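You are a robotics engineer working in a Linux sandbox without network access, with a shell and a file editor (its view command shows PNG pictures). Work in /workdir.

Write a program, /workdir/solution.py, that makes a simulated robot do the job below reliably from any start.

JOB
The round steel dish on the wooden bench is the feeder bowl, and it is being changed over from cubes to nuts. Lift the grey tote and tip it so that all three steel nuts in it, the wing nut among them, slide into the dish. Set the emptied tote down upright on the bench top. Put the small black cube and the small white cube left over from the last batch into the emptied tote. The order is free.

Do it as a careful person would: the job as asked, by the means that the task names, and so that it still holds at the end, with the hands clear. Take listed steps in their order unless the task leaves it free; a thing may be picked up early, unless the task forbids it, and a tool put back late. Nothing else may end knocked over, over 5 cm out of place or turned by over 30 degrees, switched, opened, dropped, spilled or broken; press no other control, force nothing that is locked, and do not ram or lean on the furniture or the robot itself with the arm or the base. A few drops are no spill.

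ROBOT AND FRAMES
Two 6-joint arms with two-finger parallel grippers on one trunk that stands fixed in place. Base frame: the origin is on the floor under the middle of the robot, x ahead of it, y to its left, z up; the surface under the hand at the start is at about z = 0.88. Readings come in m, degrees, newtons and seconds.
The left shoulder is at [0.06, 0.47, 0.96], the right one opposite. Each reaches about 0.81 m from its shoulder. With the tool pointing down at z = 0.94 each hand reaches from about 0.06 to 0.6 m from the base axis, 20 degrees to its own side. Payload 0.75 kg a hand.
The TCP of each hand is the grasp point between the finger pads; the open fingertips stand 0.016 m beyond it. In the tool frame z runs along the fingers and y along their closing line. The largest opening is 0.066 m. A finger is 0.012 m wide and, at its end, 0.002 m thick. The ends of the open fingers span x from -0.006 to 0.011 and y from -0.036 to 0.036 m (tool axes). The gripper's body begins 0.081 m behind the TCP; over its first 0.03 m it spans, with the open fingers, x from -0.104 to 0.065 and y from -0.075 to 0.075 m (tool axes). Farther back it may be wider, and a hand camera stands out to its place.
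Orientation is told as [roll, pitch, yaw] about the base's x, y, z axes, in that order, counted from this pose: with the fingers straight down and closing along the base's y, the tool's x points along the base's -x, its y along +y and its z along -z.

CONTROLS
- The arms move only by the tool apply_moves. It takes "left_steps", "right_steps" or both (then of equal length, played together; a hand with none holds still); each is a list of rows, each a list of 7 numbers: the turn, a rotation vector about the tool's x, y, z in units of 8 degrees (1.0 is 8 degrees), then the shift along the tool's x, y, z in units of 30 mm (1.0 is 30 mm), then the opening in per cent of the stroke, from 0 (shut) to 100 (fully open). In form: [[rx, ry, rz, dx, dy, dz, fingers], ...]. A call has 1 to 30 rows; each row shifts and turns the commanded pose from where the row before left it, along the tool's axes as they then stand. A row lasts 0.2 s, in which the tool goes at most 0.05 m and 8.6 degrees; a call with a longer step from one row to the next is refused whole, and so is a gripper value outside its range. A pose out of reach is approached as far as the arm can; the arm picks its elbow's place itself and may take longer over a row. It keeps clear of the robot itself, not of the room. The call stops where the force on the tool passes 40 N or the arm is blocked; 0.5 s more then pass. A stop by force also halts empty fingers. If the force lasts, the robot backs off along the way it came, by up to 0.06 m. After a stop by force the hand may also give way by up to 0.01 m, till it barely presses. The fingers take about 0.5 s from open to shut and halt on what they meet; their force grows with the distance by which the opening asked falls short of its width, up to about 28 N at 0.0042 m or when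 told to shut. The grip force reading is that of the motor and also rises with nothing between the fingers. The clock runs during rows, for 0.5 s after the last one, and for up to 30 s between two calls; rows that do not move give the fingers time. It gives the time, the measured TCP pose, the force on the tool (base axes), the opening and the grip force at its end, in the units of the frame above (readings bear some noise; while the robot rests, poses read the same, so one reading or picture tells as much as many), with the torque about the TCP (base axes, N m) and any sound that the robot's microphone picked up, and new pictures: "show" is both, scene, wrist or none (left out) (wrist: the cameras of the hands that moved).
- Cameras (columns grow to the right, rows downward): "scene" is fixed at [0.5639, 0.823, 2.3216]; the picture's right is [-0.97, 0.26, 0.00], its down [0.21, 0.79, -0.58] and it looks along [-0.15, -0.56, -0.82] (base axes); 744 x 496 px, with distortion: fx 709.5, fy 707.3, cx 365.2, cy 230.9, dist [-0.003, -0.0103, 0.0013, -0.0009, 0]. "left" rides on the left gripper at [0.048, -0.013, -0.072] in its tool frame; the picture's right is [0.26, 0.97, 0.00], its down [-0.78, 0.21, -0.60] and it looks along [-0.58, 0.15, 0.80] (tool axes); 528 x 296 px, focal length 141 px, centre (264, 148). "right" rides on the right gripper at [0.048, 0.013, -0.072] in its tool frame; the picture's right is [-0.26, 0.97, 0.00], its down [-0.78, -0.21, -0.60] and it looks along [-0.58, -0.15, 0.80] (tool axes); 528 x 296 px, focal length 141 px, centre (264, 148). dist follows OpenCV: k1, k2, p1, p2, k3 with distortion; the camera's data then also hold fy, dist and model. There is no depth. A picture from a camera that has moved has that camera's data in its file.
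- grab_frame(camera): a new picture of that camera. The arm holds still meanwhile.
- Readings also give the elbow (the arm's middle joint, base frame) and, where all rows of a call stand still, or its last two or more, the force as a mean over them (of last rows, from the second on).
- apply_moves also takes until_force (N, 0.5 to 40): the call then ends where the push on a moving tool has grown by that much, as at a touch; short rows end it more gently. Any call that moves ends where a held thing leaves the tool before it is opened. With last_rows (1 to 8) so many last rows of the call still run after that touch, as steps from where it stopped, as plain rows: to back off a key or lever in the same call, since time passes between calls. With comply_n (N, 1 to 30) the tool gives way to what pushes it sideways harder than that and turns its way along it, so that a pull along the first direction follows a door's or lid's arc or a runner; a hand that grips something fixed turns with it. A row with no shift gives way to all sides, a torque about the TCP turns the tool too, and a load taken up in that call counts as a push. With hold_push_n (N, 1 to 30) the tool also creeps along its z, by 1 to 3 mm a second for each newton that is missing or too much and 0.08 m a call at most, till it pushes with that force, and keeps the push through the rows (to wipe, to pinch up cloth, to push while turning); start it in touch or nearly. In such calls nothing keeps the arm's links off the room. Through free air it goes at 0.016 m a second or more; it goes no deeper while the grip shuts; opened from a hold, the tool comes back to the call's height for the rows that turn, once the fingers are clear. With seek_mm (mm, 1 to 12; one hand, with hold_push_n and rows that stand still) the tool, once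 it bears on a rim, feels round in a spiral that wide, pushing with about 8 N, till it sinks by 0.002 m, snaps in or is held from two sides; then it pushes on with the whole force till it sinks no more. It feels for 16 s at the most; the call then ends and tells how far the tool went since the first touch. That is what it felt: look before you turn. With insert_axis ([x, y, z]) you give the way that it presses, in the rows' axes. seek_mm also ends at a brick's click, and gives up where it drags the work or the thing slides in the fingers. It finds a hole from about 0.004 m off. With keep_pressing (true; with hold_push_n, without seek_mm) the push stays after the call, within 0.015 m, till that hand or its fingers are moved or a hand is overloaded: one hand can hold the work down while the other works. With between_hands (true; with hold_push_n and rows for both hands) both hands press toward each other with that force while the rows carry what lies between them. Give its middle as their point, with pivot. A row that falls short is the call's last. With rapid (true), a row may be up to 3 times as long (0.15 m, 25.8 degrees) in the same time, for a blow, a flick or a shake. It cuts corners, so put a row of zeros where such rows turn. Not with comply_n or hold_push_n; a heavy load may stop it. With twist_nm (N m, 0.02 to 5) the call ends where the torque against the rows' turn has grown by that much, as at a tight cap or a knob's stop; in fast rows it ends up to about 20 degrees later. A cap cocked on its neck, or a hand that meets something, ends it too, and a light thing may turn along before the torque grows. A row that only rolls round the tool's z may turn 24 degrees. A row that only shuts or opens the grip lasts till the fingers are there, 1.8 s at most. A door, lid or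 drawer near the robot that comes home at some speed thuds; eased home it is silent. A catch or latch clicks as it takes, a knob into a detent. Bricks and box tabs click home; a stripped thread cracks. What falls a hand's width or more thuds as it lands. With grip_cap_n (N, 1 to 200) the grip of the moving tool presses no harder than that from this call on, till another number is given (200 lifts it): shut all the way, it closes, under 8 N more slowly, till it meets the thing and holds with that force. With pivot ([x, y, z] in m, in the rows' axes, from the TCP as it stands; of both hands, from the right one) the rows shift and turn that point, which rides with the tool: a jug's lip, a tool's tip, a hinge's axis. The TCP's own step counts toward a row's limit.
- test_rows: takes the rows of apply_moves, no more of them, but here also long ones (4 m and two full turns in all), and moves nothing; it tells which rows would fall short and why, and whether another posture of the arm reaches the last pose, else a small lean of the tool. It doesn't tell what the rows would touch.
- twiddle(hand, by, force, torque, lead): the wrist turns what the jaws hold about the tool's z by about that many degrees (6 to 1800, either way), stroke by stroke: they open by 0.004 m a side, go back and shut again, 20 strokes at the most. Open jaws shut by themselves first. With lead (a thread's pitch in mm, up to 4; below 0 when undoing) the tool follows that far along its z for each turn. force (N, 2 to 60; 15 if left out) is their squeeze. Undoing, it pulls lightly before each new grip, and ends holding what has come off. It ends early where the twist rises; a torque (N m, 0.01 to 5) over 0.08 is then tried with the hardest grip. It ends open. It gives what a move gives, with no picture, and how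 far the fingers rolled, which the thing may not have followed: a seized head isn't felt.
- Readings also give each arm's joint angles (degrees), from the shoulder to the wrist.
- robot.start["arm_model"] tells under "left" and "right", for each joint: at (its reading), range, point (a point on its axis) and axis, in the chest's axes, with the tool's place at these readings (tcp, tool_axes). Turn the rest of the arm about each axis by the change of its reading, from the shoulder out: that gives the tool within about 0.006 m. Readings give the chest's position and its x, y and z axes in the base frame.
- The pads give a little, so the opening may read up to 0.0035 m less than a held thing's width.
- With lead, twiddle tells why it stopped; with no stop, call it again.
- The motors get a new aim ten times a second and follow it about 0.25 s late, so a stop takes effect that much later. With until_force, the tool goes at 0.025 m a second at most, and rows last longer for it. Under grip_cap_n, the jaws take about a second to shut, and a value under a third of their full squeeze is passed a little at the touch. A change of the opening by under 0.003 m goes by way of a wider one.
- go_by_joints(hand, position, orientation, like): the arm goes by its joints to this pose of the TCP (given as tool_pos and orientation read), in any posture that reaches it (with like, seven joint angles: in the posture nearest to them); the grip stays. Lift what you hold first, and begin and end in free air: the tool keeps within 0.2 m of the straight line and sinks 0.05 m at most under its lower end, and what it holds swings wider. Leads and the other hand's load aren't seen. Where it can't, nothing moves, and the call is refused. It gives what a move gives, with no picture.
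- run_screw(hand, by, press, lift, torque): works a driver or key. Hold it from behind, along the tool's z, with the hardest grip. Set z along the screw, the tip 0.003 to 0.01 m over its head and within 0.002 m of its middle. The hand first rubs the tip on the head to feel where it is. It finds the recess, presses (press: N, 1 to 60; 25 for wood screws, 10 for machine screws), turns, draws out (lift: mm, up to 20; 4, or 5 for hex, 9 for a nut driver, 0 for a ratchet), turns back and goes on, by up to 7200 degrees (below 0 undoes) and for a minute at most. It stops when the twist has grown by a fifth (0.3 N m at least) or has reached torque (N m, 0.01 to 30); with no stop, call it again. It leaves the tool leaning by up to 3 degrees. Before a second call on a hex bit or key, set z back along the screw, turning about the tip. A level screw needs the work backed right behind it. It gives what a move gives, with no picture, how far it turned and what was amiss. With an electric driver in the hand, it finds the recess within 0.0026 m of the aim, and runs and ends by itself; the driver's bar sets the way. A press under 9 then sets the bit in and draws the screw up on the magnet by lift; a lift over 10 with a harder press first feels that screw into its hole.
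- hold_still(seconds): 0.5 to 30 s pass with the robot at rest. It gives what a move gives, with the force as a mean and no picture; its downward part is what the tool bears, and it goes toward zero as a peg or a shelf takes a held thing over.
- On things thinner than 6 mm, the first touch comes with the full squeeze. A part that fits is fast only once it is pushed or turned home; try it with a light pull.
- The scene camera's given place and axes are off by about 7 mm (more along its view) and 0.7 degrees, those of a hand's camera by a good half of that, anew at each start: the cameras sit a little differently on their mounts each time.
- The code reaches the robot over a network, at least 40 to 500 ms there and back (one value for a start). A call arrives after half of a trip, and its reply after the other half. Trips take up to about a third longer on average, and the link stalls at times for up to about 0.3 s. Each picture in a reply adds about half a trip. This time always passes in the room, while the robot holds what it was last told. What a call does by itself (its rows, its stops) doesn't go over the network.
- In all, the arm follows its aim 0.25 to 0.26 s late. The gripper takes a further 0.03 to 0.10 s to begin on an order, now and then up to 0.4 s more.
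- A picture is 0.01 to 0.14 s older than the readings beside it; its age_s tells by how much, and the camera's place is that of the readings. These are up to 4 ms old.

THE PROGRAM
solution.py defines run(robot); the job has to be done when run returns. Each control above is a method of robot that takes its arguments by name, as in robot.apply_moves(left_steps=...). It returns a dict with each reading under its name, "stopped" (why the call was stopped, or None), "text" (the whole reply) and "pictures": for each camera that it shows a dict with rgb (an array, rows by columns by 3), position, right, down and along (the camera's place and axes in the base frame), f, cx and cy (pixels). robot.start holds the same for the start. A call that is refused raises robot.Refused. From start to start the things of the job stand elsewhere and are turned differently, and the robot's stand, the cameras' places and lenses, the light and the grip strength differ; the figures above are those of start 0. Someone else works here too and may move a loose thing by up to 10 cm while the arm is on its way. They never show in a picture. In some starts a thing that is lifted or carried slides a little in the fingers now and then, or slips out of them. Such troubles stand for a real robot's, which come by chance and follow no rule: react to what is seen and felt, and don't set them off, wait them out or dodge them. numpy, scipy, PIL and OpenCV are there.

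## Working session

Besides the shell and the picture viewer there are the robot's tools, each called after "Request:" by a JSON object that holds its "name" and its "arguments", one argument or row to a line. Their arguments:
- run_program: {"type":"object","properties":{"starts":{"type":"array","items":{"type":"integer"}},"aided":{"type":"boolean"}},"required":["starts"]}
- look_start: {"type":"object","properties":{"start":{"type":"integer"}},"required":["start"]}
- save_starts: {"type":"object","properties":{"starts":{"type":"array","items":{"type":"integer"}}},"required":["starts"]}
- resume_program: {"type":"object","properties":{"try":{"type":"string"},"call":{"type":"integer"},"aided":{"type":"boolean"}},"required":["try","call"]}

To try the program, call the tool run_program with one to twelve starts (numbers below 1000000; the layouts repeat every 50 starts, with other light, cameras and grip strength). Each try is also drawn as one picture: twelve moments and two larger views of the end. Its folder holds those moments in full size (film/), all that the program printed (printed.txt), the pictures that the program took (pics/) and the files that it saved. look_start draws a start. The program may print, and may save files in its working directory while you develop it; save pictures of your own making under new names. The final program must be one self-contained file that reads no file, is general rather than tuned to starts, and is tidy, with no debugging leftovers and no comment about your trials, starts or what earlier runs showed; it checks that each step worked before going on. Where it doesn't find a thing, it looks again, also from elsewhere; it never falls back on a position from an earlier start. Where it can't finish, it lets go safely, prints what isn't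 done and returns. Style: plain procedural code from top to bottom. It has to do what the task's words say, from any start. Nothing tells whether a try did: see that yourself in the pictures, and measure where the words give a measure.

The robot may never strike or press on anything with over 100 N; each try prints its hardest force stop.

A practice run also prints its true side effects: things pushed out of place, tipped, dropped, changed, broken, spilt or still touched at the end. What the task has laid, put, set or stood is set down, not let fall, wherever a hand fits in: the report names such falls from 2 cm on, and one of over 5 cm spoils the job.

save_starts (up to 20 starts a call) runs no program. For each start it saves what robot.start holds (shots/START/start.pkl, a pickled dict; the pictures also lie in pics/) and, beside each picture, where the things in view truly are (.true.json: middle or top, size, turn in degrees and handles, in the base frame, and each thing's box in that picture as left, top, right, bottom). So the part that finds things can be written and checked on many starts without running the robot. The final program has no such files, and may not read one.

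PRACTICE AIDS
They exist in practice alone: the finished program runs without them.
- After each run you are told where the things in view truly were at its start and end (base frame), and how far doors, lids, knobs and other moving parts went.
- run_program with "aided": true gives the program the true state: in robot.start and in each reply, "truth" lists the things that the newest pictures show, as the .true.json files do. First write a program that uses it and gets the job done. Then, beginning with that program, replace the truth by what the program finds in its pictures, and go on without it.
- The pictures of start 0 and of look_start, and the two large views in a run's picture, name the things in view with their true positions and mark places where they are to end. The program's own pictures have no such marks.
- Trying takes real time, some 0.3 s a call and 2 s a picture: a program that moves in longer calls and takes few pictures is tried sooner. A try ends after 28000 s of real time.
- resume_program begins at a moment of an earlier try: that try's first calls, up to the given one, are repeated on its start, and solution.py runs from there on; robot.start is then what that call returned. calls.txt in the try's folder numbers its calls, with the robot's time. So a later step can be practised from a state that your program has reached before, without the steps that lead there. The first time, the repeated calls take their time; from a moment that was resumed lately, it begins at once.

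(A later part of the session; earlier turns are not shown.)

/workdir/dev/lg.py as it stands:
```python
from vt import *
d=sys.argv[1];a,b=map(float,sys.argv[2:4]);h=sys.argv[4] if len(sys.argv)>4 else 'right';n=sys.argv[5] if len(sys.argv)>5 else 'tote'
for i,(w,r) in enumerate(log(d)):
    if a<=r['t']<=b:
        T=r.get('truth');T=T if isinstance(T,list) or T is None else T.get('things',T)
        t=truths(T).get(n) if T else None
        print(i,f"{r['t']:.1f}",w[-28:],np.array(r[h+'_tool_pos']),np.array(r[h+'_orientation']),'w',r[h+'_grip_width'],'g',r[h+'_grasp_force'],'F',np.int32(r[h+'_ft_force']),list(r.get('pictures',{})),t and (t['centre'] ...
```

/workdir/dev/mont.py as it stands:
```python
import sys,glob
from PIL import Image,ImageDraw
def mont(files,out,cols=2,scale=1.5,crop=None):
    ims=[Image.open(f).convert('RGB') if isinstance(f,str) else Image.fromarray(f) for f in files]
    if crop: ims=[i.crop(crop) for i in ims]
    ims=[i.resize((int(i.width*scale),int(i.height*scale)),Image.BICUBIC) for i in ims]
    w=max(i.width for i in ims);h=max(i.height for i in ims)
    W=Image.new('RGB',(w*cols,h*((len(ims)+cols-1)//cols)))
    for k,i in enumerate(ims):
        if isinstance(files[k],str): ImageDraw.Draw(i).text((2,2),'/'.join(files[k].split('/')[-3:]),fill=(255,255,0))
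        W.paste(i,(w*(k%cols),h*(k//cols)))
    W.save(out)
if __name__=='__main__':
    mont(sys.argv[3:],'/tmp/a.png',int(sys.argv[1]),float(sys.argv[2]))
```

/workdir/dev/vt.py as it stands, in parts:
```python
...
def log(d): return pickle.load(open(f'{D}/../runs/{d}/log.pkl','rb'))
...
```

View /tmp/a.png

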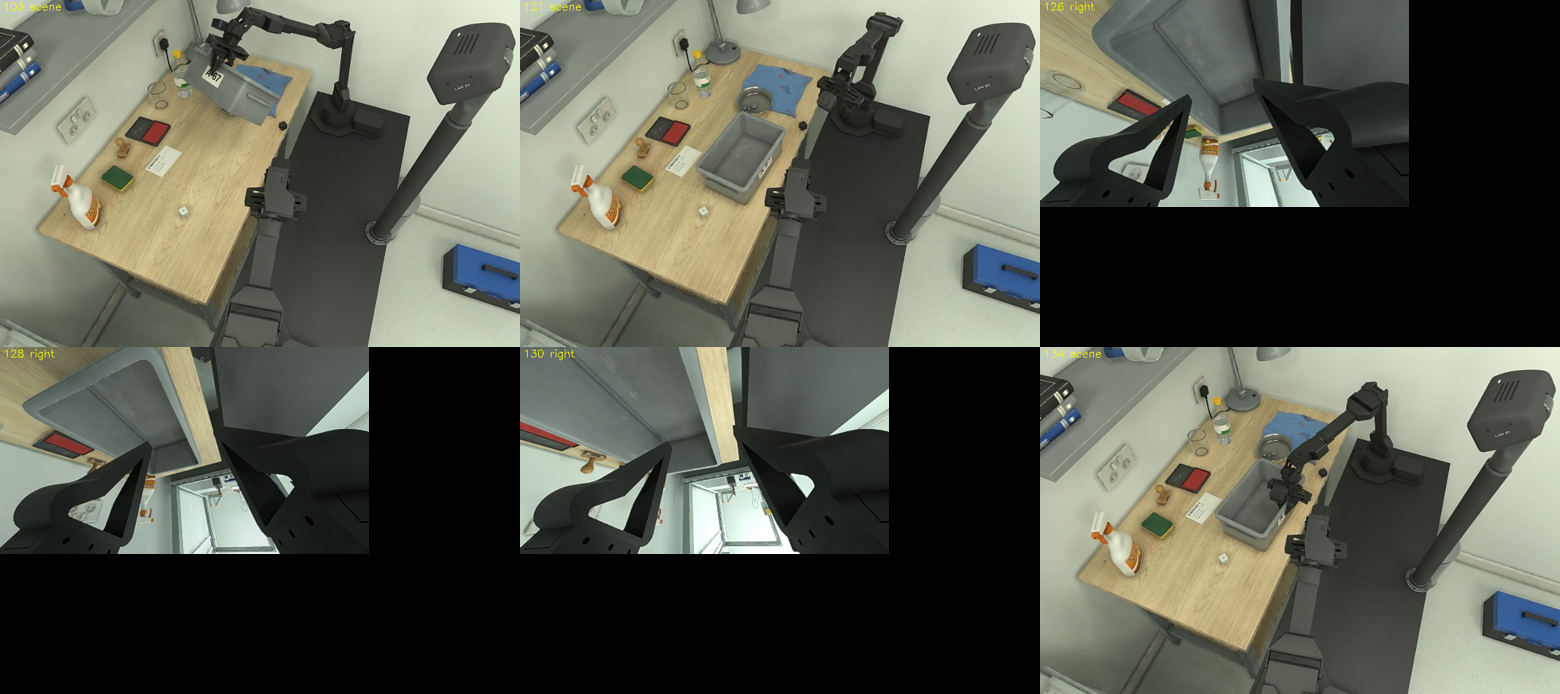

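Request:
{"name": "run_program", "arguments": {
  "starts": [2001,2003,2004,2006,2008,2009,2010,2011,2013,2015,2016,2018]
}}

```text
start 2001: the program ran to its end; ended at 276 s after 189 calls; force stops 0; side effects: none; picture: runs/027_start2001/film.png
truly, at the start (base frame, m): grey tote middle [0.42, 0.0, 0.94], turned -90.0 degrees; steel parts dish middle [0.496, -0.293, 0.901], turned 79.0 degrees; nut middle [0.42, 0.0, 0.888], turned -90.0 degrees; wing nut middle [0.45, -0.025, 0.894], turned -90.0 degrees; nut middle [0.42, -0.05, 0.888], turned -90.0 degrees; side bench top top [0.538, -0.12, 0.88], turned -90.0 degrees; cube middle [0.296, -0.273, 0.892], turned -173.0 degrees; cube middle [0.403, 0.182, 0.892], turned -97.0 degrees; pen middle [0.318, 0.744, 0.961], turned -93.0 degrees; pen middle [0.318, 0.786, 0.961], turned -88.0 degrees; cube middle [0.226, 0.746, 0.897], turned -89.0 degrees; spray bottle trigger middle [0.682, 0.352, 1.105], turned to -0.0 degrees (shut 0.0, open 20.0); microfibre cloth middle [0.433, -0.463, 0.883], its own corners [[0.286, -0.33, 0.883], [0.297, -0.59, 0.883], [0.563, -0.586, 0.883], [0.552, -0.327, 0.886]], 100% lying open; worn pen middle [0.318, 0.828, 0.961], turned -96.0 degrees; cube middle [0.226, 0.788, 0.897], turned -91.0 degrees; lid middle [0.7, -0.32, 1.09], turned -90.0 degrees
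truly, at the end (base frame, m): grey tote middle [0.393, -0.013, 0.94], turned -88.0 degrees; steel parts dish middle [0.496, -0.293, 0.901], turned 79.0 degrees; nut middle [0.484, -0.305, 0.902], turned 100.0 degrees; wing nut middle [0.452, -0.284, 0.901], turned 122.0 degrees; nut middle [0.493, -0.285, 0.902], turned -23.0 degrees; side bench top top [0.538, -0.12, 0.88], turned -90.0 degrees; cube middle [0.386, 0.04, 0.896], turned -178.0 degrees; cube middle [0.396, -0.063, 0.896], turned -89.0 degrees
truly, parts that move: spray bottle trigger turns from 0 (shut) to 20 (open) degrees: -0 at the start, -0 to -0 on the way, -0 at the end
Setback: the tote slipped.
Setback: the tote slipped.
Done: tote emptied and set down
Done: nuts seen in the dish and none beside it
Done: black cube put into the tote
Done: white cube put into the tote
Done: hands clear

start 2003: the program ran to its end; ended at 244 s after 168 calls; force stops 0; side effects: none; picture: runs/027_start2003/film.png
truly, at the start (base frame, m): grey tote middle [0.47, 0.05, 0.94], turned -90.0 degrees; steel parts dish middle [0.602, -0.247, 0.903], turned -80.0 degrees; nut middle [0.47, 0.05, 0.888], turned -90.0 degrees; wing nut middle [0.5, 0.025, 0.894], turned -90.0 degrees; nut middle [0.47, 0.0, 0.888], turned -90.0 degrees; side bench top top [0.588, -0.07, 0.88], turned -90.0 degrees; cube middle [0.334, -0.146, 0.892], turned 156.0 degrees; cube middle [0.511, 0.256, 0.892], turned -134.0 degrees; pen middle [0.368, 0.794, 0.961], turned -93.0 degrees; pen middle [0.368, 0.836, 0.961], turned -88.0 degrees; cube middle [0.276, 0.796, 0.897], turned -89.0 degrees; spray bottle trigger middle [0.732, 0.402, 1.105], turned to -0.0 degrees (shut 0.0, open 20.0)
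truly, at the end (base frame, m): grey tote middle [0.39, 0.031, 0.94], turned -89.0 degrees; steel parts dish middle [0.602, -0.247, 0.903], turned -80.0 degrees; nut middle [0.582, -0.254, 0.9], turned 40.0 degrees; wing nut middle [0.553, -0.247, 0.902], turned 85.0 degrees; nut middle [0.597, -0.214, 0.898], turned 9.0 degrees; side bench top top [0.588, -0.07, 0.88], turned -90.0 degrees; cube middle [0.386, 0.069, 0.896], turned -178.0 degrees; cube middle [0.389, -0.002, 0.896], turned 178.0 degrees
truly, parts that move: spray bottle trigger turns from 0 (shut) to 20 (open) degrees: -0 at the start, -0 to -0 on the way, -0 at the end; second socket switch turns from -7 (shut) to 7 (open) degrees: 7 at the start, 7 to 7 on the way, 7 at the end; right side bench drawer slides from 0 (shut) to 385 (open) mm: 0 at the start, 0 to 0 on the way, 0 at the end; socket switch turns from -7 (shut) to 7 (open) degrees: -7 at the start, -7 to -7 on the way, -7 at the end
Done: tote emptied and set down
Done: nuts seen in the dish and none beside it
Done: black cube put into the tote
Done: white cube put into the tote
Done: hands clear

start 2004: the program ran to its end; ended at 213 s after 162 calls; force stops 0; side effects: none; picture: runs/027_start2004/film.png
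truly, at the start (base frame, m): grey tote middle [0.47, 0.05, 0.94], turned -90.0 degrees; steel parts dish middle [0.526, -0.203, 0.901], turned -172.0 degrees; nut middle [0.47, 0.05, 0.888], turned -90.0 degrees; wing nut middle [0.5, 0.025, 0.894], turned -90.0 degrees; nut middle [0.47, 0.0, 0.888], turned -90.0 degrees; side bench top top [0.588, -0.07, 0.88], turned -90.0 degrees; cube middle [0.324, -0.214, 0.892], turned 138.0 degrees; cube middle [0.42, 0.302, 0.892], turned -44.0 degrees; pen middle [0.368, 0.794, 0.961], turned -93.0 degrees; pen middle [0.368, 0.836, 0.961], turned -88.0 degrees; cube middle [0.276, 0.796, 0.897], turned -89.0 degrees; spray bottle trigger middle [0.732, 0.402, 1.105], turned to -0.0 degrees (shut 0.0, open 20.0)
truly, at the end (base frame, m): grey tote middle [0.392, 0.039, 0.94], turned -91.0 degrees; steel parts dish middle [0.526, -0.203, 0.901], turned -172.0 degrees; nut middle [0.575, -0.201, 0.898], turned 54.0 degrees; wing nut middle [0.485, -0.208, 0.899], turned 89.0 degrees; nut middle [0.519, -0.209, 0.898], turned 129.0 degrees; side bench top top [0.588, -0.07, 0.88], turned -90.0 degrees; cube middle [0.394, 0.085, 0.896], turned -92.0 degrees; cube middle [0.388, 0.002, 0.896], turned -93.0 degrees
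truly, parts that move: spray bottle trigger turns from 0 (shut) to 20 (open) degrees: -0 at the start, -0 to -0 on the way, -0 at the end; left side bench drawer slides from 0 (shut) to 385 (open) mm: 0 at the start, 0 to 0 on the way, 0 at the end
Done: tote emptied and set down
Done: nuts seen in the dish and none beside it
Done: black cube put into the tote
Done: white cube put into the tote
Done: hands clear

start 2006: the program ran to its end; ended at 267 s after 170 calls; force stops 0; side effects: none; picture: runs/027_start2006/film.png
truly, at the start (base frame, m): grey tote middle [0.42, 0.0, 0.94], turned -90.0 degrees; steel parts dish middle [0.549, -0.3, 0.903], turned -148.0 degrees; nut middle [0.42, 0.0, 0.888], turned -90.0 degrees; wing nut middle [0.45, -0.025, 0.894], turned -90.0 degrees; nut middle [0.42, -0.05, 0.888], turned -90.0 degrees; cube middle [0.262, -0.243, 0.892], turned 148.0 degrees; cube middle [0.505, 0.198, 0.892], turned 43.0 degrees; pen middle [0.318, 0.744, 0.961], turned -93.0 degrees; pen middle [0.318, 0.786, 0.961], turned -88.0 degrees; cube middle [0.226, 0.746, 0.897], turned -89.0 degrees; spray bottle trigger middle [0.682, 0.352, 1.105], turned to -0.0 degrees (shut 0.0, open 20.0); worn pen middle [0.318, 0.828, 0.961], turned -96.0 degrees; microfibre cloth middle [0.433, -0.463, 0.883], its own corners [[0.286, -0.33, 0.883], [0.297, -0.59, 0.883], [0.563, -0.586, 0.883], [0.552, -0.327, 0.881]], 100% lying open; cube middle [0.226, 0.788, 0.897], turned -91.0 degrees; cube pallet middle [0.205, 0.788, 0.886], turned -90.0 degrees; lid middle [0.7, -0.32, 1.09], turned -90.0 degrees
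truly, at the end (base frame, m): grey tote middle [0.383, 0.005, 0.94], turned -91.0 degrees; steel parts dish middle [0.549, -0.3, 0.903], turned -148.0 degrees; nut middle [0.552, -0.255, 0.902], turned 94.0 degrees; wing nut middle [0.517, -0.312, 0.906], turned -132.0 degrees; nut middle [0.513, -0.333, 0.901], turned 123.0 degrees; side bench top top [0.538, -0.12, 0.88], turned -90.0 degrees; cube middle [0.39, 0.042, 0.896], turned 178.0 degrees; cube middle [0.383, -0.033, 0.896], turned 0.0 degrees
truly, parts that move: spray bottle trigger turns from 0 (shut) to 20 (open) degrees: -0 at the start, -0 to -0 on the way, -0 at the end; second socket switch turns from -7 (shut) to 7 (open) degrees: 7 at the start, 7 to 7 on the way, 7 at the end; socket switch turns from -7 (shut) to 7 (open) degrees: -7 at the start, -7 to -7 on the way, -7 at the end
Done: tote emptied and set down
Done: nuts seen in the dish and none beside it
Done: black cube put into the tote
Done: white cube put into the tote
Done: hands clear

start 2008: the program ran to its end; ended at 234 s after 173 calls; force stops 0; side effects: none; picture: runs/027_start2008/film.png
truly, at the start (base frame, m): grey tote middle [0.42, 0.0, 0.94], turned -90.0 degrees; steel parts dish middle [0.548, -0.297, 0.903], turned 117.0 degrees; nut middle [0.42, 0.0, 0.888], turned -90.0 degrees; wing nut middle [0.45, -0.025, 0.894], turned -90.0 degrees; nut middle [0.42, -0.05, 0.888], turned -90.0 degrees; side bench top top [0.538, -0.12, 0.88], turned -90.0 degrees; cube middle [0.258, -0.203, 0.892], turned -74.0 degrees; cube middle [0.454, 0.18, 0.892], turned -23.0 degrees; pen middle [0.318, 0.744, 0.961], turned -93.0 degrees; pen middle [0.318, 0.786, 0.961], turned -88.0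 degrees; cube middle [0.226, 0.746, 0.897], turned -89.0 degrees; spray bottle trigger middle [0.682, 0.352, 1.105], turned to -0.0 degrees (shut 0.0, open 20.0); worn pen middle [0.318, 0.828, 0.961], turned -96.0 degrees; microfibre cloth middle [0.433, -0.463, 0.883], its own corners [[0.286, -0.33, 0.883], [0.297, -0.59, 0.883], [0.563, -0.586, 0.883], [0.552, -0.327, 0.881]], 100% lying open; lid middle [0.7, -0.32, 1.09], turned -90.0 degrees; cube middle [0.226, 0.788, 0.897], turned -91.0 degrees
truly, at the end (base frame, m): grey tote middle [0.412, -0.013, 0.94], turned -92.0 degrees; steel parts dish middle [0.548, -0.297, 0.903], turned 117.0 degrees; nut middle [0.545, -0.301, 0.9], turned -133.0 degrees; wing nut middle [0.531, -0.316, 0.907], turned -141.0 degrees; nut middle [0.555, -0.284, 0.899], turned -127.0 degrees; cube middle [0.419, 0.027, 0.896], turned -4.0 degrees; cube middle [0.409, -0.055, 0.896], turned -1.0 degrees
truly, parts that move: spray bottle trigger turns from 0 (shut) to 20 (open) degrees: -0 at the start, -0 to -0 on the way, -0 at the end; left side bench drawer slides from 0 (shut) to 385 (open) mm: 0 at the start, 0 to 0 on the way, 0 at the end; right side bench drawer slides from 0 (shut) to 385 (open) mm: 0 at the start, 0 to 0 on the way, 0 at the end; second socket switch turns from -7 (shut) to 7 (open) degrees: 7 at the start, 7 to 7 on the way, 7 at the end; socket switch turns from -7 (shut) to 7 (open) degrees: -7 at the start, -7 to -7 on the way, -7 at the end
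Done: tote emptied and set down
Done: nuts seen in the dish and none beside it
Done: black cube put into the tote
Done: white cube put into the tote
Done: hands clear

start 2009: the program ran to its end; ended at 212 s after 161 calls; force stops 0; side effects: none; picture: runs/027_start2009/film.png
truly, at the start (base frame, m): grey tote middle [0.47, -0.05, 0.94], turned -90.0 degrees; steel parts dish middle [0.519, -0.308, 0.901], turned -86.0 degrees; nut middle [0.47, -0.05, 0.888], turned -90.0 degrees; wing nut middle [0.5, -0.075, 0.894], turned -90.0 degrees; nut middle [0.47, -0.1, 0.888], turned -90.0 degrees; side bench top top [0.588, -0.17, 0.88], turned -90.0 degrees; cube middle [0.368, -0.321, 0.892], turned 52.0 degrees; cube middle [0.444, 0.164, 0.892], turned -6.0 degrees; pen middle [0.368, 0.694, 0.961], turned -93.0 degrees; pen middle [0.368, 0.736, 0.961], turned -88.0 degrees; cube middle [0.276, 0.696, 0.897], turned -89.0 degrees; worn pen middle [0.368, 0.778, 0.961], turned -96.0 degrees; cube middle [0.276, 0.738, 0.897], turned -91.0 degrees; wand switch middle [0.168, 0.723, 0.903], slid to 0.0 (shut 0.0, open 0.008); cube pallet middle [0.255, 0.738, 0.886], turned -90.0 degrees; loop wand middle [0.168, 0.757, 0.89], turned 90.0 degrees
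truly, at the end (base frame, m): grey tote middle [0.397, -0.032, 0.94], turned -90.0 degrees; steel parts dish middle [0.519, -0.308, 0.901], turned -86.0 degrees; nut middle [0.537, -0.296, 0.898], turned -45.0 degrees; wing nut middle [0.51, -0.322, 0.9], turned 28.0 degrees; nut middle [0.523, -0.282, 0.902], turned 86.0 degrees; side bench top top [0.588, -0.17, 0.88], turned -90.0 degrees; cube middle [0.398, 0.013, 0.896], turned 179.0 degrees; cube middle [0.389, -0.076, 0.896], turned -2.0 degrees
truly, parts that move: wand switch slides from 0 (shut) to 8 (open) mm: 0 at the start, 0 to 0 on the way, 0 at the end; spray bottle trigger turns from 0 (shut) to 20 (open) degrees: -0 at the start, -0 to -0 on the way, -0 at the end; second socket switch turns from -7 (shut) to 7 (open) degrees: 7 at the start, 7 to 7 on the way, 7 at the end; socket switch turns from -7 (shut) to 7 (open) degrees: -7 at the start, -7 to -7 on the way, -7 at the end
Done: tote emptied and set down
Done: nuts seen in the dish and none beside it
Done: black cube put into the tote
Done: white cube put into the tote
Done: hands clear

start 2010: the program ran to its end; ended at 269 s after 169 calls; force stops 0; side effects: none; picture: runs/027_start2010/film.png
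truly, at the start (base frame, m): grey tote middle [0.42, -0.05, 0.94], turned -90.0 degrees; steel parts dish middle [0.537, -0.341, 0.902], turned -63.0 degrees; nut middle [0.42, -0.05, 0.888], turned -90.0 degrees; wing nut middle [0.45, -0.075, 0.894], turned -90.0 degrees; nut middle [0.42, -0.1, 0.888], turned -90.0 degrees; cube middle [0.349, -0.343, 0.892], turned -60.0 degrees; cube middle [0.412, 0.216, 0.892], turned 54.0 degrees; pen middle [0.318, 0.694, 0.961], turned -93.0 degrees; pen middle [0.318, 0.736, 0.961], turned -88.0 degrees; cube middle [0.226, 0.696, 0.897], turned -89.0 degrees; worn pen middle [0.318, 0.778, 0.961], turned -96.0 degrees; cube middle [0.226, 0.738, 0.897], turned -91.0 degrees; pen rack middle [0.318, 0.778, 0.914], turned -90.0 degrees; pen middle [0.318, 0.82, 0.961], turned -86.0 degrees; cube pallet middle [0.205, 0.738, 0.886], turned -90.0 degrees; spray bottle trigger middle [0.682, 0.302, 1.105], turned to -0.0 degrees (shut 0.0, open 20.0)
truly, at the end (base frame, m): grey tote middle [0.384, -0.011, 0.94], turned -91.0 degrees; steel parts dish middle [0.537, -0.341, 0.902], turned -63.0 degrees; nut middle [0.543, -0.316, 0.899], turned -165.0 degrees; wing nut middle [0.51, -0.347, 0.905], turned -124.0 degrees; nut middle [0.561, -0.317, 0.899], turned -59.0 degrees; side bench top top [0.538, -0.17, 0.88], turned -90.0 degrees; cube middle [0.389, 0.038, 0.896], turned 86.0 degrees; cube middle [0.382, -0.045, 0.896], turned 89.0 degrees
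truly, parts that move: spray bottle trigger turns from 0 (shut) to 20 (open) degrees: -0 at the start, -0 to -0 on the way, -0 at the end; second socket switch turns from -7 (shut) to 7 (open) degrees: 7 at the start, 7 to 7 on the way, 7 at the end
Done: tote emptied and set down
Done: nuts seen in the dish and none beside it
Done: black cube put into the tote
Done: white cube put into the tote
Done: hands clear

start 2011: the program ran to its end; ended at 236 s after 167 calls; force stops 0; side effects: none; picture: runs/027_start2011/film.png
truly, at the start (base frame, m): grey tote middle [0.42, 0.0, 0.94], turned -90.0 degrees; steel parts dish middle [0.533, -0.253, 0.901], turned 82.0 degrees; nut middle [0.42, 0.0, 0.888], turned -90.0 degrees; wing nut middle [0.45, -0.025, 0.894], turned -90.0 degrees; nut middle [0.42, -0.05, 0.888], turned -90.0 degrees; side bench top top [0.538, -0.12, 0.88], turned -90.0 degrees; cube middle [0.354, -0.22, 0.892], turned -168.0 degrees; cube middle [0.397, 0.192, 0.892], turned -13.0 degrees; pen middle [0.318, 0.744, 0.961], turned -93.0 degrees; pen middle [0.318, 0.786, 0.961], turned -88.0 degrees; cube middle [0.226, 0.746, 0.897], turned -89.0 degrees; spray bottle trigger middle [0.682, 0.352, 1.105], turned to -0.0 degrees (shut 0.0, open 20.0); worn pen middle [0.318, 0.828, 0.961], turned -96.0 degrees; microfibre cloth middle [0.433, -0.463, 0.883], its own corners [[0.286, -0.33, 0.883], [0.297, -0.59, 0.883], [0.563, -0.586, 0.883], [0.552, -0.327, 0.886]], 100% lying open; cube middle [0.226, 0.788, 0.897], turned -91.0 degrees; lid middle [0.7, -0.32, 1.09], turned -90.0 degrees
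truly, at the end (base frame, m): grey tote middle [0.402, -0.005, 0.94], turned -91.0 degrees; steel parts dish middle [0.533, -0.253, 0.901], turned 82.0 degrees; nut middle [0.528, -0.259, 0.898], turned -173.0 degrees; wing nut middle [0.52, -0.213, 0.899], turned -48.0 degrees; nut middle [0.525, -0.245, 0.902], turned 53.0 degrees; side bench top top [0.538, -0.12, 0.88], turned -90.0 degrees; cube middle [0.407, 0.042, 0.896], turned 179.0 degrees; cube middle [0.398, -0.049, 0.896], turned 0.0 degrees
truly, parts that move: spray bottle trigger turns from 0 (shut) to 20 (open) degrees: -0 at the start, -0 to -0 on the way, -0 at the end; second socket switch turns from -7 (shut) to 7 (open) degrees: 7 at the start, 7 to 7 on the way, 7 at the end; socket switch turns from -7 (shut) to 7 (open) degrees: -7 at the start, -7 to -7 on the way, -7 at the end
Done: tote emptied and set down
Done: nuts seen in the dish and none beside it
Done: black cube put into the tote
Done: white cube put into the tote
Done: hands clear

start 2013: the program ran to its end; ended at 314 s after 173 calls; force stops 0; side effects: none; picture: runs/027_start2013/film.png
truly, at the start (base frame, m): grey tote middle [0.47, 0.0, 0.94], turned -90.0 degrees; steel parts dish middle [0.535, -0.278, 0.901], turned -49.0 degrees; nut middle [0.47, 0.0, 0.888], turned -90.0 degrees; wing nut middle [0.5, -0.025, 0.894], turned -90.0 degrees; nut middle [0.47, -0.05, 0.888], turned -90.0 degrees; side bench top top [0.588, -0.12, 0.88], turned -90.0 degrees; cube middle [0.293, -0.213, 0.892], turned 162.0 degrees; cube middle [0.456, 0.184, 0.892], turned 47.0 degrees; pen middle [0.368, 0.744, 0.961], turned -93.0 degrees; pen middle [0.368, 0.786, 0.961], turned -88.0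 degrees; cube middle [0.276, 0.746, 0.897], turned -89.0 degrees; worn pen middle [0.368, 0.828, 0.961], turned -96.0 degrees; cube middle [0.276, 0.788, 0.897], turned -91.0 degrees; cube pallet middle [0.255, 0.788, 0.886], turned -90.0 degrees; loop wand middle [0.168, 0.807, 0.89], turned 90.0 degrees
truly, at the end (base frame, m): grey tote middle [0.406, -0.006, 0.94], turned -90.0 degrees; steel parts dish middle [0.535, -0.278, 0.901], turned -49.0 degrees; nut middle [0.505, -0.315, 0.898], turned 116.0 degrees; wing nut middle [0.488, -0.29, 0.899], turned 113.0 degrees; nut middle [0.554, -0.258, 0.898], turned 155.0 degrees; side bench top top [0.588, -0.12, 0.88], turned -90.0 degrees; cube middle [0.408, 0.033, 0.896], turned 176.0 degrees; cube middle [0.405, -0.046, 0.896], turned 90.0 degrees
truly, parts that move: left side bench drawer slides from 0 (shut) to 385 (open) mm: 0 at the start, 0 to 0 on the way, 0 at the end; spray bottle trigger turns from 0 (shut) to 20 (open) degrees: -0 at the start, -0 to -0 on the way, -0 at the end; second socket switch turns from -7 (shut) to 7 (open) degrees: 7 at the start, 7 to 7 on the way, 7 at the end; socket switch turns from -7 (shut) to 7 (open) degrees: -7 at the start, -7 to -7 on the way, -7 at the end; desk lamp switch slides from 0 (shut) to 2 (open) mm: -0 at the start, -0 to -0 on the way, -0 at the end; right side bench drawer slides from 0 (shut) to 385 (open) mm: 0 at the start, 0 to 0 on the way, 0 at the end
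Done: tote emptied and set down
Done: nuts seen in the dish and none beside it
Done: black cube put into the tote
Done: white cube put into the tote
Done: hands clear

start 2015: the program ran to its end; ended at 273 s after 171 calls; force stops 0; side effects: none; picture: runs/027_start2015/film.png
truly, at the start (base frame, m): grey tote middle [0.47, 0.05, 0.94], turned -90.0 degrees; steel parts dish middle [0.614, -0.264, 0.903], turned 4.0 degrees; nut middle [0.47, 0.05, 0.888], turned -90.0 degrees; wing nut middle [0.5, 0.025, 0.894], turned -90.0 degrees; nut middle [0.47, 0.0, 0.888], turned -90.0 degrees; side bench top top [0.588, -0.07, 0.88], turned -90.0 degrees; cube middle [0.317, -0.281, 0.892], turned -10.0 degrees; cube middle [0.488, 0.254, 0.892], turned 16.0 degrees; pen middle [0.368, 0.794, 0.961], turned -93.0 degrees; pen middle [0.368, 0.836, 0.961], turned -88.0 degrees; cube middle [0.276, 0.796, 0.897], turned -89.0 degrees; spray bottle trigger middle [0.732, 0.402, 1.105], turned to -0.0 degrees (shut 0.0, open 20.0)
truly, at the end (base frame, m): grey tote middle [0.413, 0.012, 0.94], turned -92.0 degrees; steel parts dish middle [0.614, -0.264, 0.903], turned 4.0 degrees; nut middle [0.643, -0.264, 0.903], turned 128.0 degrees; wing nut middle [0.586, -0.24, 0.901], turned 13.0 degrees; nut middle [0.634, -0.313, 0.905], turned -55.0 degrees; side bench top top [0.588, -0.07, 0.88], turned -90.0 degrees; cube middle [0.412, 0.051, 0.896], turned -2.0 degrees; cube middle [0.412, -0.034, 0.896], turned 1.0 degrees
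truly, parts that move: spray bottle trigger turns from 0 (shut) to 20 (open) degrees: -0 at the start, -0 to -0 on the way, -0 at the end; second socket switch turns from -7 (shut) to 7 (open) degrees: 7 at the start, 7 to 7 on the way, 7 at the end; socket switch turns from -7 (shut) to 7 (open) degrees: -7 at the start, -7 to -7 on the way, -7 at the end; right side bench drawer slides from 0 (shut) to 385 (open) mm: 0 at the start, 0 to 0 on the way, 0 at the end
Done: tote emptied and set down
Done: nuts seen in the dish and none beside it
Done: black cube put into the tote
Done: white cube put into the tote
Done: hands clear

start 2016: the program ran to its end; ended at 227 s after 159 calls; force stops 0; side effects: none; picture: runs/027_start2016/film.png
truly, at the start (base frame, m): grey tote middle [0.42, 0.0, 0.94], turned -90.0 degrees; steel parts dish middle [0.49, -0.27, 0.901], turned 22.0 degrees; nut middle [0.42, 0.0, 0.888], turned -90.0 degrees; wing nut middle [0.45, -0.025, 0.894], turned -90.0 degrees; nut middle [0.42, -0.05, 0.888], turned -90.0 degrees; side bench top top [0.538, -0.12, 0.88], turned -90.0 degrees; cube middle [0.278, -0.179, 0.892], turned -46.0 degrees; cube middle [0.446, 0.211, 0.892], turned -170.0 degrees; pen middle [0.318, 0.744, 0.961], turned -93.0 degrees; pen middle [0.318, 0.786, 0.961], turned -88.0 degrees; cube middle [0.226, 0.746, 0.897], turned -89.0 degrees; spray bottle trigger middle [0.682, 0.352, 1.105], turned to -0.0 degrees (shut 0.0, open 20.0); worn pen middle [0.318, 0.828, 0.961], turned -96.0 degrees; cube middle [0.226, 0.788, 0.897], turned -91.0 degrees; cube pallet middle [0.205, 0.788, 0.886], turned -90.0 degrees; pen rack middle [0.318, 0.828, 0.914], turned -90.0 degrees
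truly, at the end (base frame, m): grey tote middle [0.432, 0.0, 0.94], turned -90.0 degrees; steel parts dish middle [0.49, -0.27, 0.901], turned 22.0 degrees; nut middle [0.534, -0.27, 0.898], turned 128.0 degrees; wing nut middle [0.49, -0.272, 0.904], turned -175.0 degrees; nut middle [0.515, -0.267, 0.902], turned -145.0 degrees; side bench top top [0.538, -0.12, 0.88], turned -90.0 degrees; cube middle [0.431, 0.043, 0.896], turned 3.0 degrees; cube middle [0.438, -0.043, 0.896], turned -178.0 degrees
truly, parts that move: spray bottle trigger turns from 0 (shut) to 20 (open) degrees: -0 at the start, -0 to -0 on the way, -0 at the end; right side bench drawer slides from 0 (shut) to 385 (open) mm: 0 at the start, 0 to 0 on the way, 0 at the end; left side bench drawer slides from 0 (shut) to 385 (open) mm: 0 at the start, 0 to 0 on the way, 0 at the end; socket switch turns from -7 (shut) to 7 (open) degrees: -7 at the start, -7 to -7 on the way, -7 at the end; second socket switch turns from -7 (shut) to 7 (open) degrees: 7 at the start, 7 to 7 on the way, 7 at the end
Done: tote emptied and set down
Done: nuts seen in the dish and none beside it
Done: black cube put into the tote
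Done: white cube put into the tote
Done: hands clear

start 2018: the program ran to its end; ended at 219 s after 162 calls; force stops 0; side effects: none; picture: runs/027_start2018/film.png
truly, at the start (base frame, m): grey tote middle [0.42, 0.0, 0.94], turned -90.0 degrees; steel parts dish middle [0.489, -0.291, 0.901], turned -109.0 degrees; nut middle [0.42, 0.0, 0.888], turned -90.0 degrees; wing nut middle [0.45, -0.025, 0.894], turned -90.0 degrees; nut middle [0.42, -0.05, 0.888], turned -90.0 degrees; side bench top top [0.538, -0.12, 0.88], turned -90.0 degrees; cube middle [0.323, -0.218, 0.892], turned -147.0 degrees; cube middle [0.465, 0.198, 0.892], turned -46.0 degrees; pen middle [0.318, 0.744, 0.961], turned -93.0 degrees; pen middle [0.318, 0.786, 0.961], turned -88.0 degrees; spray bottle trigger middle [0.682, 0.352, 1.105], turned to -0.0 degrees (shut 0.0, open 20.0); cube middle [0.226, 0.746, 0.897], turned -89.0 degrees; worn pen middle [0.318, 0.828, 0.961], turned -96.0 degrees; microfibre cloth middle [0.433, -0.463, 0.883], its own corners [[0.286, -0.33, 0.883], [0.297, -0.59, 0.883], [0.563, -0.586, 0.883], [0.552, -0.327, 0.886]], 100% lying open; cube middle [0.226, 0.788, 0.897], turned -91.0 degrees; lid middle [0.7, -0.32, 1.09], turned -90.0 degrees
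truly, at the end (base frame, m): grey tote middle [0.4, -0.001, 0.94], turned -92.0 degrees; steel parts dish middle [0.489, -0.291, 0.901], turned -109.0 degrees; nut middle [0.54, -0.29, 0.898], turned -69.0 degrees; wing nut middle [0.447, -0.303, 0.9], turned -62.0 degrees; nut middle [0.486, -0.282, 0.902], turned 161.0 degrees; side bench top top [0.538, -0.12, 0.88], turned -90.0 degrees; cube middle [0.406, 0.035, 0.896], turned 177.0 degrees; cube middle [0.404, -0.037, 0.896], turned -95.0 degrees
truly, parts that move: spray bottle trigger turns from 0 (shut) to 20 (open) degrees: -0 at the start, -0 to -0 on the way, -0 at the end; socket switch turns from -7 (shut) to 7 (open) degrees: -7 at the start, -7 to -7 on the way, -7 at the end
Done: tote emptied and set down
Done: nuts seen in the dish and none beside it
Done: black cube put into the tote
Done: white cube put into the tote
Done: hands clear
```

```bash
cd /workdir/dev; python3 sm.py 027
```

```text
== 027_start2001 glint [0.036, 0.045, 0.054] clutter [1860.0] nov [0.02] dish 0.58
   !! 126.2 set_tote_down weak grip right 0.1 0.0168 [0.299, -0.0158, 1.0642]
   !!SETBACK in move the tote slipped
   !! 127.4 let_go stopped in row 3 (right hand): the held thing left the tool; the commanded pose is now the measured one
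   !! 266.8 stow_cube/stow_cube left hand out of reach, approached as far as the arm can: row 1 (row 1: the arm can't take that pose from this posture; s
== 027_start2003 glint [0.046] clutter [2121.0] nov [0.016] dish 0.6
== 027_start2004 glint [0.063] clutter [2265.0] nov [0.019] dish 0.63
== 027_start2006 glint [0.046] clutter [1914.0] nov [0.015] dish 0.53
== 027_start2008 glint [0.044] clutter [1719.0] nov [0.017] dish 0.6
== 027_start2009 glint [0.037] clutter [2099.0] nov [0.075] dish 0.66
== 027_start2010 glint [0.062] clutter [2000.0] nov [0.021] dish 0.58
== 027_start2011 glint [0.086] clutter [1916.0] nov [0.072] dish 0.64
== 027_start2013 glint [0.076] clutter [1909.0] nov [0.03] dish 0.65
== 027_start2015 glint [0.042] clutter [2014.0] nov [0.06] dish 0.5
== 027_start2016 glint [0.047] clutter [1633.0] nov [0.031] dish 0.68
== 027_start2018 glint [0.038] clutter [2066.0] nov [0.016] dish 0.69
```

```bash
cd /workdir/dev; sed -n '/weak grip/,/novelty/p' ../runs/027_start2001/out.txt | grep -v "cube scene" | cut -c1-170; python3 lg.py 027_start2001 123 131 right;  python3 lg.py 027_start2001 256 272 left; python3 lg.py 026_start1242 238 252 left; python3 - <<'E'
from vt import *
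for d in ('027_start2001','026_start1242'):
    L=log(d)
    for w,r in L[-22:-8]: print(d,w[-20:],r['t'],r['left_joint angles'])
E
```

```text
!! 126.2 set_tote_down weak grip right 0.1 0.0168 [0.299, -0.0158, 1.0642]
!!SETBACK in move the tote slipped
!! 127.4 let_go stopped in row 3 (right hand): the held thing left the tool; the commanded pose is now the measured one
132.4 let_go/park r [ 0.11  -0.203  1.101] err [0 7 0] lead [ 0 -7  3] F 13 w 0.0659 q [ 79 -16  99   0  96   1]
    search tote scene [0.71 0.71 0.24] [0.363 0.025 0.884] [0 0 7]
    search dish scene [0.82 0.82 0.17] [ 0.49  -0.291  0.89 ] [ 0  0 -2]
137.1 look_into_tote r [ 0.371 -0.036  1.068] err [ 0 -1  7] lead [ 0  1 -3] F 26 w 0.0659 q [ 51  30  46   8  92 -36]
    search tote wrist [0.6  0.6  0.53] [0.367 0.031 0.886] [1 0 4]
    glint 0.03583709
139.5 take_tote/take_tote/close_in r [ 0.29  -0.084  1.087] err [ 3  1 -3] lead [-3 -1  7] F 17 w 0.0659 q [ 51   6  80  17  77 -46]
    search tote wrist [0.59 0.57 0.55] [0.371 0.027 0.884] [2 0 4]
142.5 take_tote/take_tote/close_in r [ 0.279 -0.031  1.046] err [ 1  0 -1] lead [-1  0 -9] F 4 w 0.0659 q [ 57  10  83  16  64 -41]
    search tote wrist [0.61 0.61 0.61] [0.365 0.029 0.883] [2 0 4]
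146.0 take_tote/take_tote/close_in r [0.276 0.01  0.963] err [0 1 1] lead [-4 -2 -9] F 4 w 0.0659 q [ 60  20  84  17  53 -41]
    search tote scene [0.57 0.57 0.57] [0.364 0.022 0.88 ] [0 0 7]
    shift [-0.003  0.01   0.   ]
151.6 take_tote/take_tote r [0.273 0.007 0.999] err [-2 -2 -2] lead [ 0  0 26] F 13 w 0.0115 q [ 63  15  84   9  53 -37]
    free [ 0.023 -0.04   0.   ]
    lowered right [ 0  0 31]
164.7 let_go/set_tote_down r [ 0.297 -0.079  1.064] err [ 0  0 -7] lead [ 0  0 11] F 7 w 0.0659 q [ 52   4  87  15  67 -38]
166.6 let_go/park r [ 0.11  -0.205  1.101] err [0 4 1] lead [ 0 -4  2] F 13 w 0.0659 q [ 79 -17 100   0  96   1]
    search tote scene [0.7  0.69 0.36] [ 0.391 -0.014  0.883] [ 0 -1  2]
    search dish scene [0.68 0.67 0.2 ] [ 0.491 -0.295  0.888] [-1  0 -3]
171.4 look_into_tote r [ 0.389 -0.075  1.069] err [-3 -1  8] lead [ 3  1 -4] F 21 w 0.0659 q [ 46  24  55   8  89 -36]
    search tote wrist [0.65 0.65 0.65] [ 0.393 -0.007  0.886] [2 0 0]
    glint 0.044940405
174.8 nuts_in_dish r [ 0.453 -0.31   1.066] err [ 3  2 -3] lead [-3 -2  7] F 18 w 0.0659 q [21  0 90  1 70 -1]
176.0 nuts_in_dish r [ 0.448 -0.314  1.013] err [-1 -1  0] lead [-1  0  7] F 15 w 0.0659 q [ 22   0 102   0  58   0]
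    search dish wrist [0.82 0.82 0.37] [ 0.495 -0.29   0.887] [ 1 -1  8]
    clutter 1860
180.0 look_into_tote r [ 0.394 -0.077  1.068] err [ 0 -2  8] lead [ 0  2 -4] F 24 w 0.0659 q [ 46  24  55   8  88 -36]
    search tote wrist [0.64 0.64 0.63] [ 0.393 -0.007  0.885] [ 2 -1  0]
    glint 0.054216035
183.4 locate/park r [ 0.11  -0.207  1.102] err [0 2 1] lead [ 0 -2  2] F 13 w 0.0659 q [ 79 -17 100   0  96   1]
    search tote scene [0.69 0.69 0.36] [ 0.391 -0.015  0.882] [ 0 -1  2]
    search dish scene [0.69 0.67 0.2 ] [ 0.491 -0.295  0.888] [-1  0 -1]
    novelty 0.020024443
79 124.5 set_tote_down [ 0.323 -0.056  1.098] [ -7.8 -24.4  72.3] w 0.0034 g 32.8 F [0 0 1] [] None
80 126.2 set_tote_down [ 0.299 -0.016  1.064] [ -9.9 -27.2  90.9] w 0.0168 g 0.1 F [2 4 5] [] None
81 127.4 let_go [ 0.299 -0.016  1.064] [ -9.9 -27.2  91. ] w 0.0 g 24.8 F [-6 -7 -5] [] None
82 128.7 let_go [ 0.299 -0.015  1.065] [-10.2 -27.5  91.1] w 0.0 g 25.2 F [3 7 5] [] None
83 130.2 let_go [ 0.299 -0.015  1.064] [-10.  -27.4  91. ] w 0.0381 g 0.1 F [-2 -3 -2] [] None
173 256.6 stow_cube/stow_cube/close_in [ 0.392 -0.055  0.921] [  1.5 -36.1 -91.3] w 0.0238 g 32.7 F [ 17 -20  -1] [] None
174 257.6 stow_cube/stow_cube/lower [ 0.393 -0.056  0.921] [  2.1 -36.6 -91.6] w 0.0238 g 32.9 F [ 17 -19   1] [] None
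175 258.6 stow_cube/stow_cube/lower [ 0.392 -0.056  0.921] [  2.5 -37.1 -91.8] w 0.0238 g 32.4 F [ 10 -13   2] [] None
176 259.5 stow_cube/stow_cube/lower [ 0.392 -0.057  0.921] [  2.6 -37.7 -91.8] w 0.0238 g 33.2 F [ 13 -15   7] [] None
177 260.4 stow_cube/stow_cube/lower [ 0.392 -0.057  0.921] [  2.9 -38.3 -91.9] w 0.0238 g 32.8 F [ 11 -13   9] [] None
178 261.4 stow_cube/stow_cube/lower [ 0.393 -0.059  0.921] [  3.4 -38.7 -92.2] w 0.0238 g 32.8 F [ 6 -6 10] [] None
179 262.3 stow_cube/stow_cube/lower [ 0.394 -0.06   0.92 ] [  3.7 -39.4 -92.2] w 0.0239 g 32.6 F [  9 -11  14] [] None
180 263.2 stow_cube/stow_cube/lower [ 0.394 -0.06   0.92 ] [  4.  -40.  -92.4] w 0.0238 g 33.3 F [ 8 -9 16] [] None
181 264.1 stow_cube/stow_cube/lower [ 0.394 -0.061  0.92 ] [  4.4 -40.6 -92.6] w 0.0239 g 32.8 F [ 7 -8 21] [] None
182 265.3 stow_cube/stow_cube/lower [ 0.394 -0.06   0.92 ] [  4.  -40.1 -92.1] w 0.0239 g 33.0 F [-2  3  7] [] None
183 266.8 stow_cube/stow_cube [ 0.394 -0.061  0.921] [  4.  -40.2 -92.1] w 0.0379 g 0.1 F [0 0 0] [] None
184 268.2 stow_cube/stow_cube [ 0.394 -0.061  0.92 ] [  4.  -40.1 -92.1] w 0.0379 g 0.0 F [0 0 1] [] None
185 270.4 stow_cube/stow_cube [0.389 0.03  1.022] [  0.5 -35.5 -90.9] w 0.0379 g 0.0 F [ 14 -15   1] [] None
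186 271.3 ube/stow_cube/look_into_tote [0.385 0.033 1.043] [ -0.8 -34.5 -90.4] w 0.0658 g 0.1 F [ 0 -1 -8] [] None
152 238.5 stow_cube/stow_cube/close_in [ 0.411 -0.017  0.925] [  0.6 -36.  -94.8] w 0.0241 g 31.2 F [-14  15   0] [] None
153 239.5 stow_cube/stow_cube/lower [ 0.413 -0.019  0.921] [  0.5 -36.2 -94.3] w 0.0241 g 30.8 F [-3  4  3] [] None
154 240.5 stow_cube/stow_cube/lower [ 0.413 -0.019  0.916] [  0.9 -36.4 -94.5] w 0.0241 g 31.4 F [ 3 -3  7] [] None
155 241.5 stow_cube/stow_cube/lower [ 0.414 -0.021  0.916] [  1.1 -37.3 -94.5] w 0.0241 g 30.8 F [11 -8 13] [] None
156 242.4 stow_cube/stow_cube/lower [ 0.415 -0.022  0.916] [  1.5 -37.9 -94.5] w 0.0241 g 31.5 F [ 9 -6 15] [] None
157 243.4 stow_cube/stow_cube/lower [ 0.416 -0.023  0.915] [  2.  -38.5 -94.7] w 0.0241 g 30.8 F [ 9 -6 19] [] None
158 244.7 stow_cube/stow_cube/lower [ 0.415 -0.023  0.916] [  1.7 -38.1 -94.3] w 0.0243 g 31.2 F [0 0 7] [] None
159 247.4 stow_cube/stow_cube [ 0.415 -0.024  0.916] [  1.7 -38.4 -94.5] w 0.0381 g 0.0 F [ 2 -1  1] [] None
160 248.8 stow_cube/stow_cube [ 0.415 -0.023  0.916] [  1.7 -38.4 -94.5] w 0.0381 g 0.0 F [ 0 -2  0] [] None
161 251.2 stow_cube/stow_cube [0.413 0.069 1.027] [ -1.3 -35.2 -93.8] w 0.0381 g 0.1 F [ 4 -4 -6] [] None
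027_start2001 e/stow_cube/close_in 252.1 [49.9, 35.3, 0.0, 67.1, 27.5, 51.8, -53.5]
027_start2001 e/stow_cube/close_in 252.9 [51.0, 38.6, 0.0, 65.1, 27.0, 50.8, -52.7]
027_start2001 e/stow_cube/close_in 253.9 [51.0, 38.7, 0.0, 65.5, 28.6, 48.8, -53.5]
027_start2001 e/stow_cube/close_in 254.8 [51.1, 38.7, 0.0, 65.7, 28.7, 49.4, -53.5]
027_start2001 e/stow_cube/close_in 255.7 [51.1, 38.6, 0.0, 65.7, 28.5, 49.6, -53.5]
027_start2001 e/stow_cube/close_in 256.6 [51.1, 38.6, 0.0, 65.9, 28.4, 49.3, -53.5]
027_start2001 cube/stow_cube/lower 257.6 [51.1, 38.4, 0.0, 66.5, 28.7, 48.3, -54.1]
027_start2001 cube/stow_cube/lower 258.6 [51.1, 38.1, 0.0, 67.1, 29.3, 47.5, -54.8]
027_start2001 cube/stow_cube/lower 259.5 [51.1, 37.9, 0.0, 67.7, 30.0, 46.7, -55.4]
027_start2001 cube/stow_cube/lower 260.4 [51.1, 37.8, 0.0, 68.3, 30.7, 45.7, -56.1]
027_start2001 cube/stow_cube/lower 261.4 [51.0, 37.7, 0.0, 68.5, 31.1, 45.1, -56.6]
027_start2001 cube/stow_cube/lower 262.3 [51.0, 37.7, 0.0, 69.0, 32.0, 44.1, -57.4]
027_start2001 cube/stow_cube/lower 263.2 [51.0, 37.7, 0.0, 69.4, 32.7, 43.2, -58.2]
027_start2001 cube/stow_cube/lower 264.1 [51.0, 37.6, 0.0, 69.8, 33.5, 42.4, -59.0]
026_start1242 stow_cube/stow_cube 227.2 [13.1, 24.0, 0.0, 85.0, 44.0, 61.3, -91.7]
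026_start1242 e/stow_cube/close_in 228.7 [13.1, 22.3, 0.0, 67.5, 38.4, 77.3, -76.5]
026_start1242 e/stow_cube/close_in 230.5 [45.6, 30.4, 0.0, 46.7, 8.2, 92.1, -36.3]
026_start1242 e/stow_cube/close_in 230.5 [45.6, 30.4, 0.0, 46.7, 8.2, 92.1, -36.3]
026_start1242 e/stow_cube/close_in 233.4 [40.3, 25.2, 0.0, 66.6, 26.1, 73.1, -56.9]
026_start1242 e/stow_cube/close_in 234.6 [38.5, 22.3, 0.0, 74.6, 32.3, 65.6, -64.5]
026_start1242 e/stow_cube/close_in 235.5 [38.4, 20.4, 0.0, 74.8, 33.1, 65.5, -64.8]
026_start1242 e/stow_cube/close_in 237.5 [44.8, 34.0, 0.0, 69.7, 32.9, 55.6, -63.8]
026_start1242 e/stow_cube/close_in 238.5 [45.8, 36.4, 0.0, 68.9, 32.9, 53.6, -63.8]
026_start1242 cube/stow_cube/lower 239.5 [45.9, 37.0, 0.0, 68.6, 33.0, 53.1, -63.5]
026_start1242 cube/stow_cube/lower 240.5 [45.9, 37.3, 0.0, 69.3, 33.5, 51.9, -64.4]
026_start1242 cube/stow_cube/lower 241.5 [45.8, 37.3, 0.0, 69.7, 34.6, 51.0, -65.2]
026_start1242 cube/stow_cube/lower 242.4 [45.8, 37.3, 0.0, 70.0, 35.2, 50.2, -65.8]
026_start1242 cube/stow_cube/lower 243.4 [45.8, 37.3, 0.0, 70.4, 35.9, 49.3, -66.5]
```

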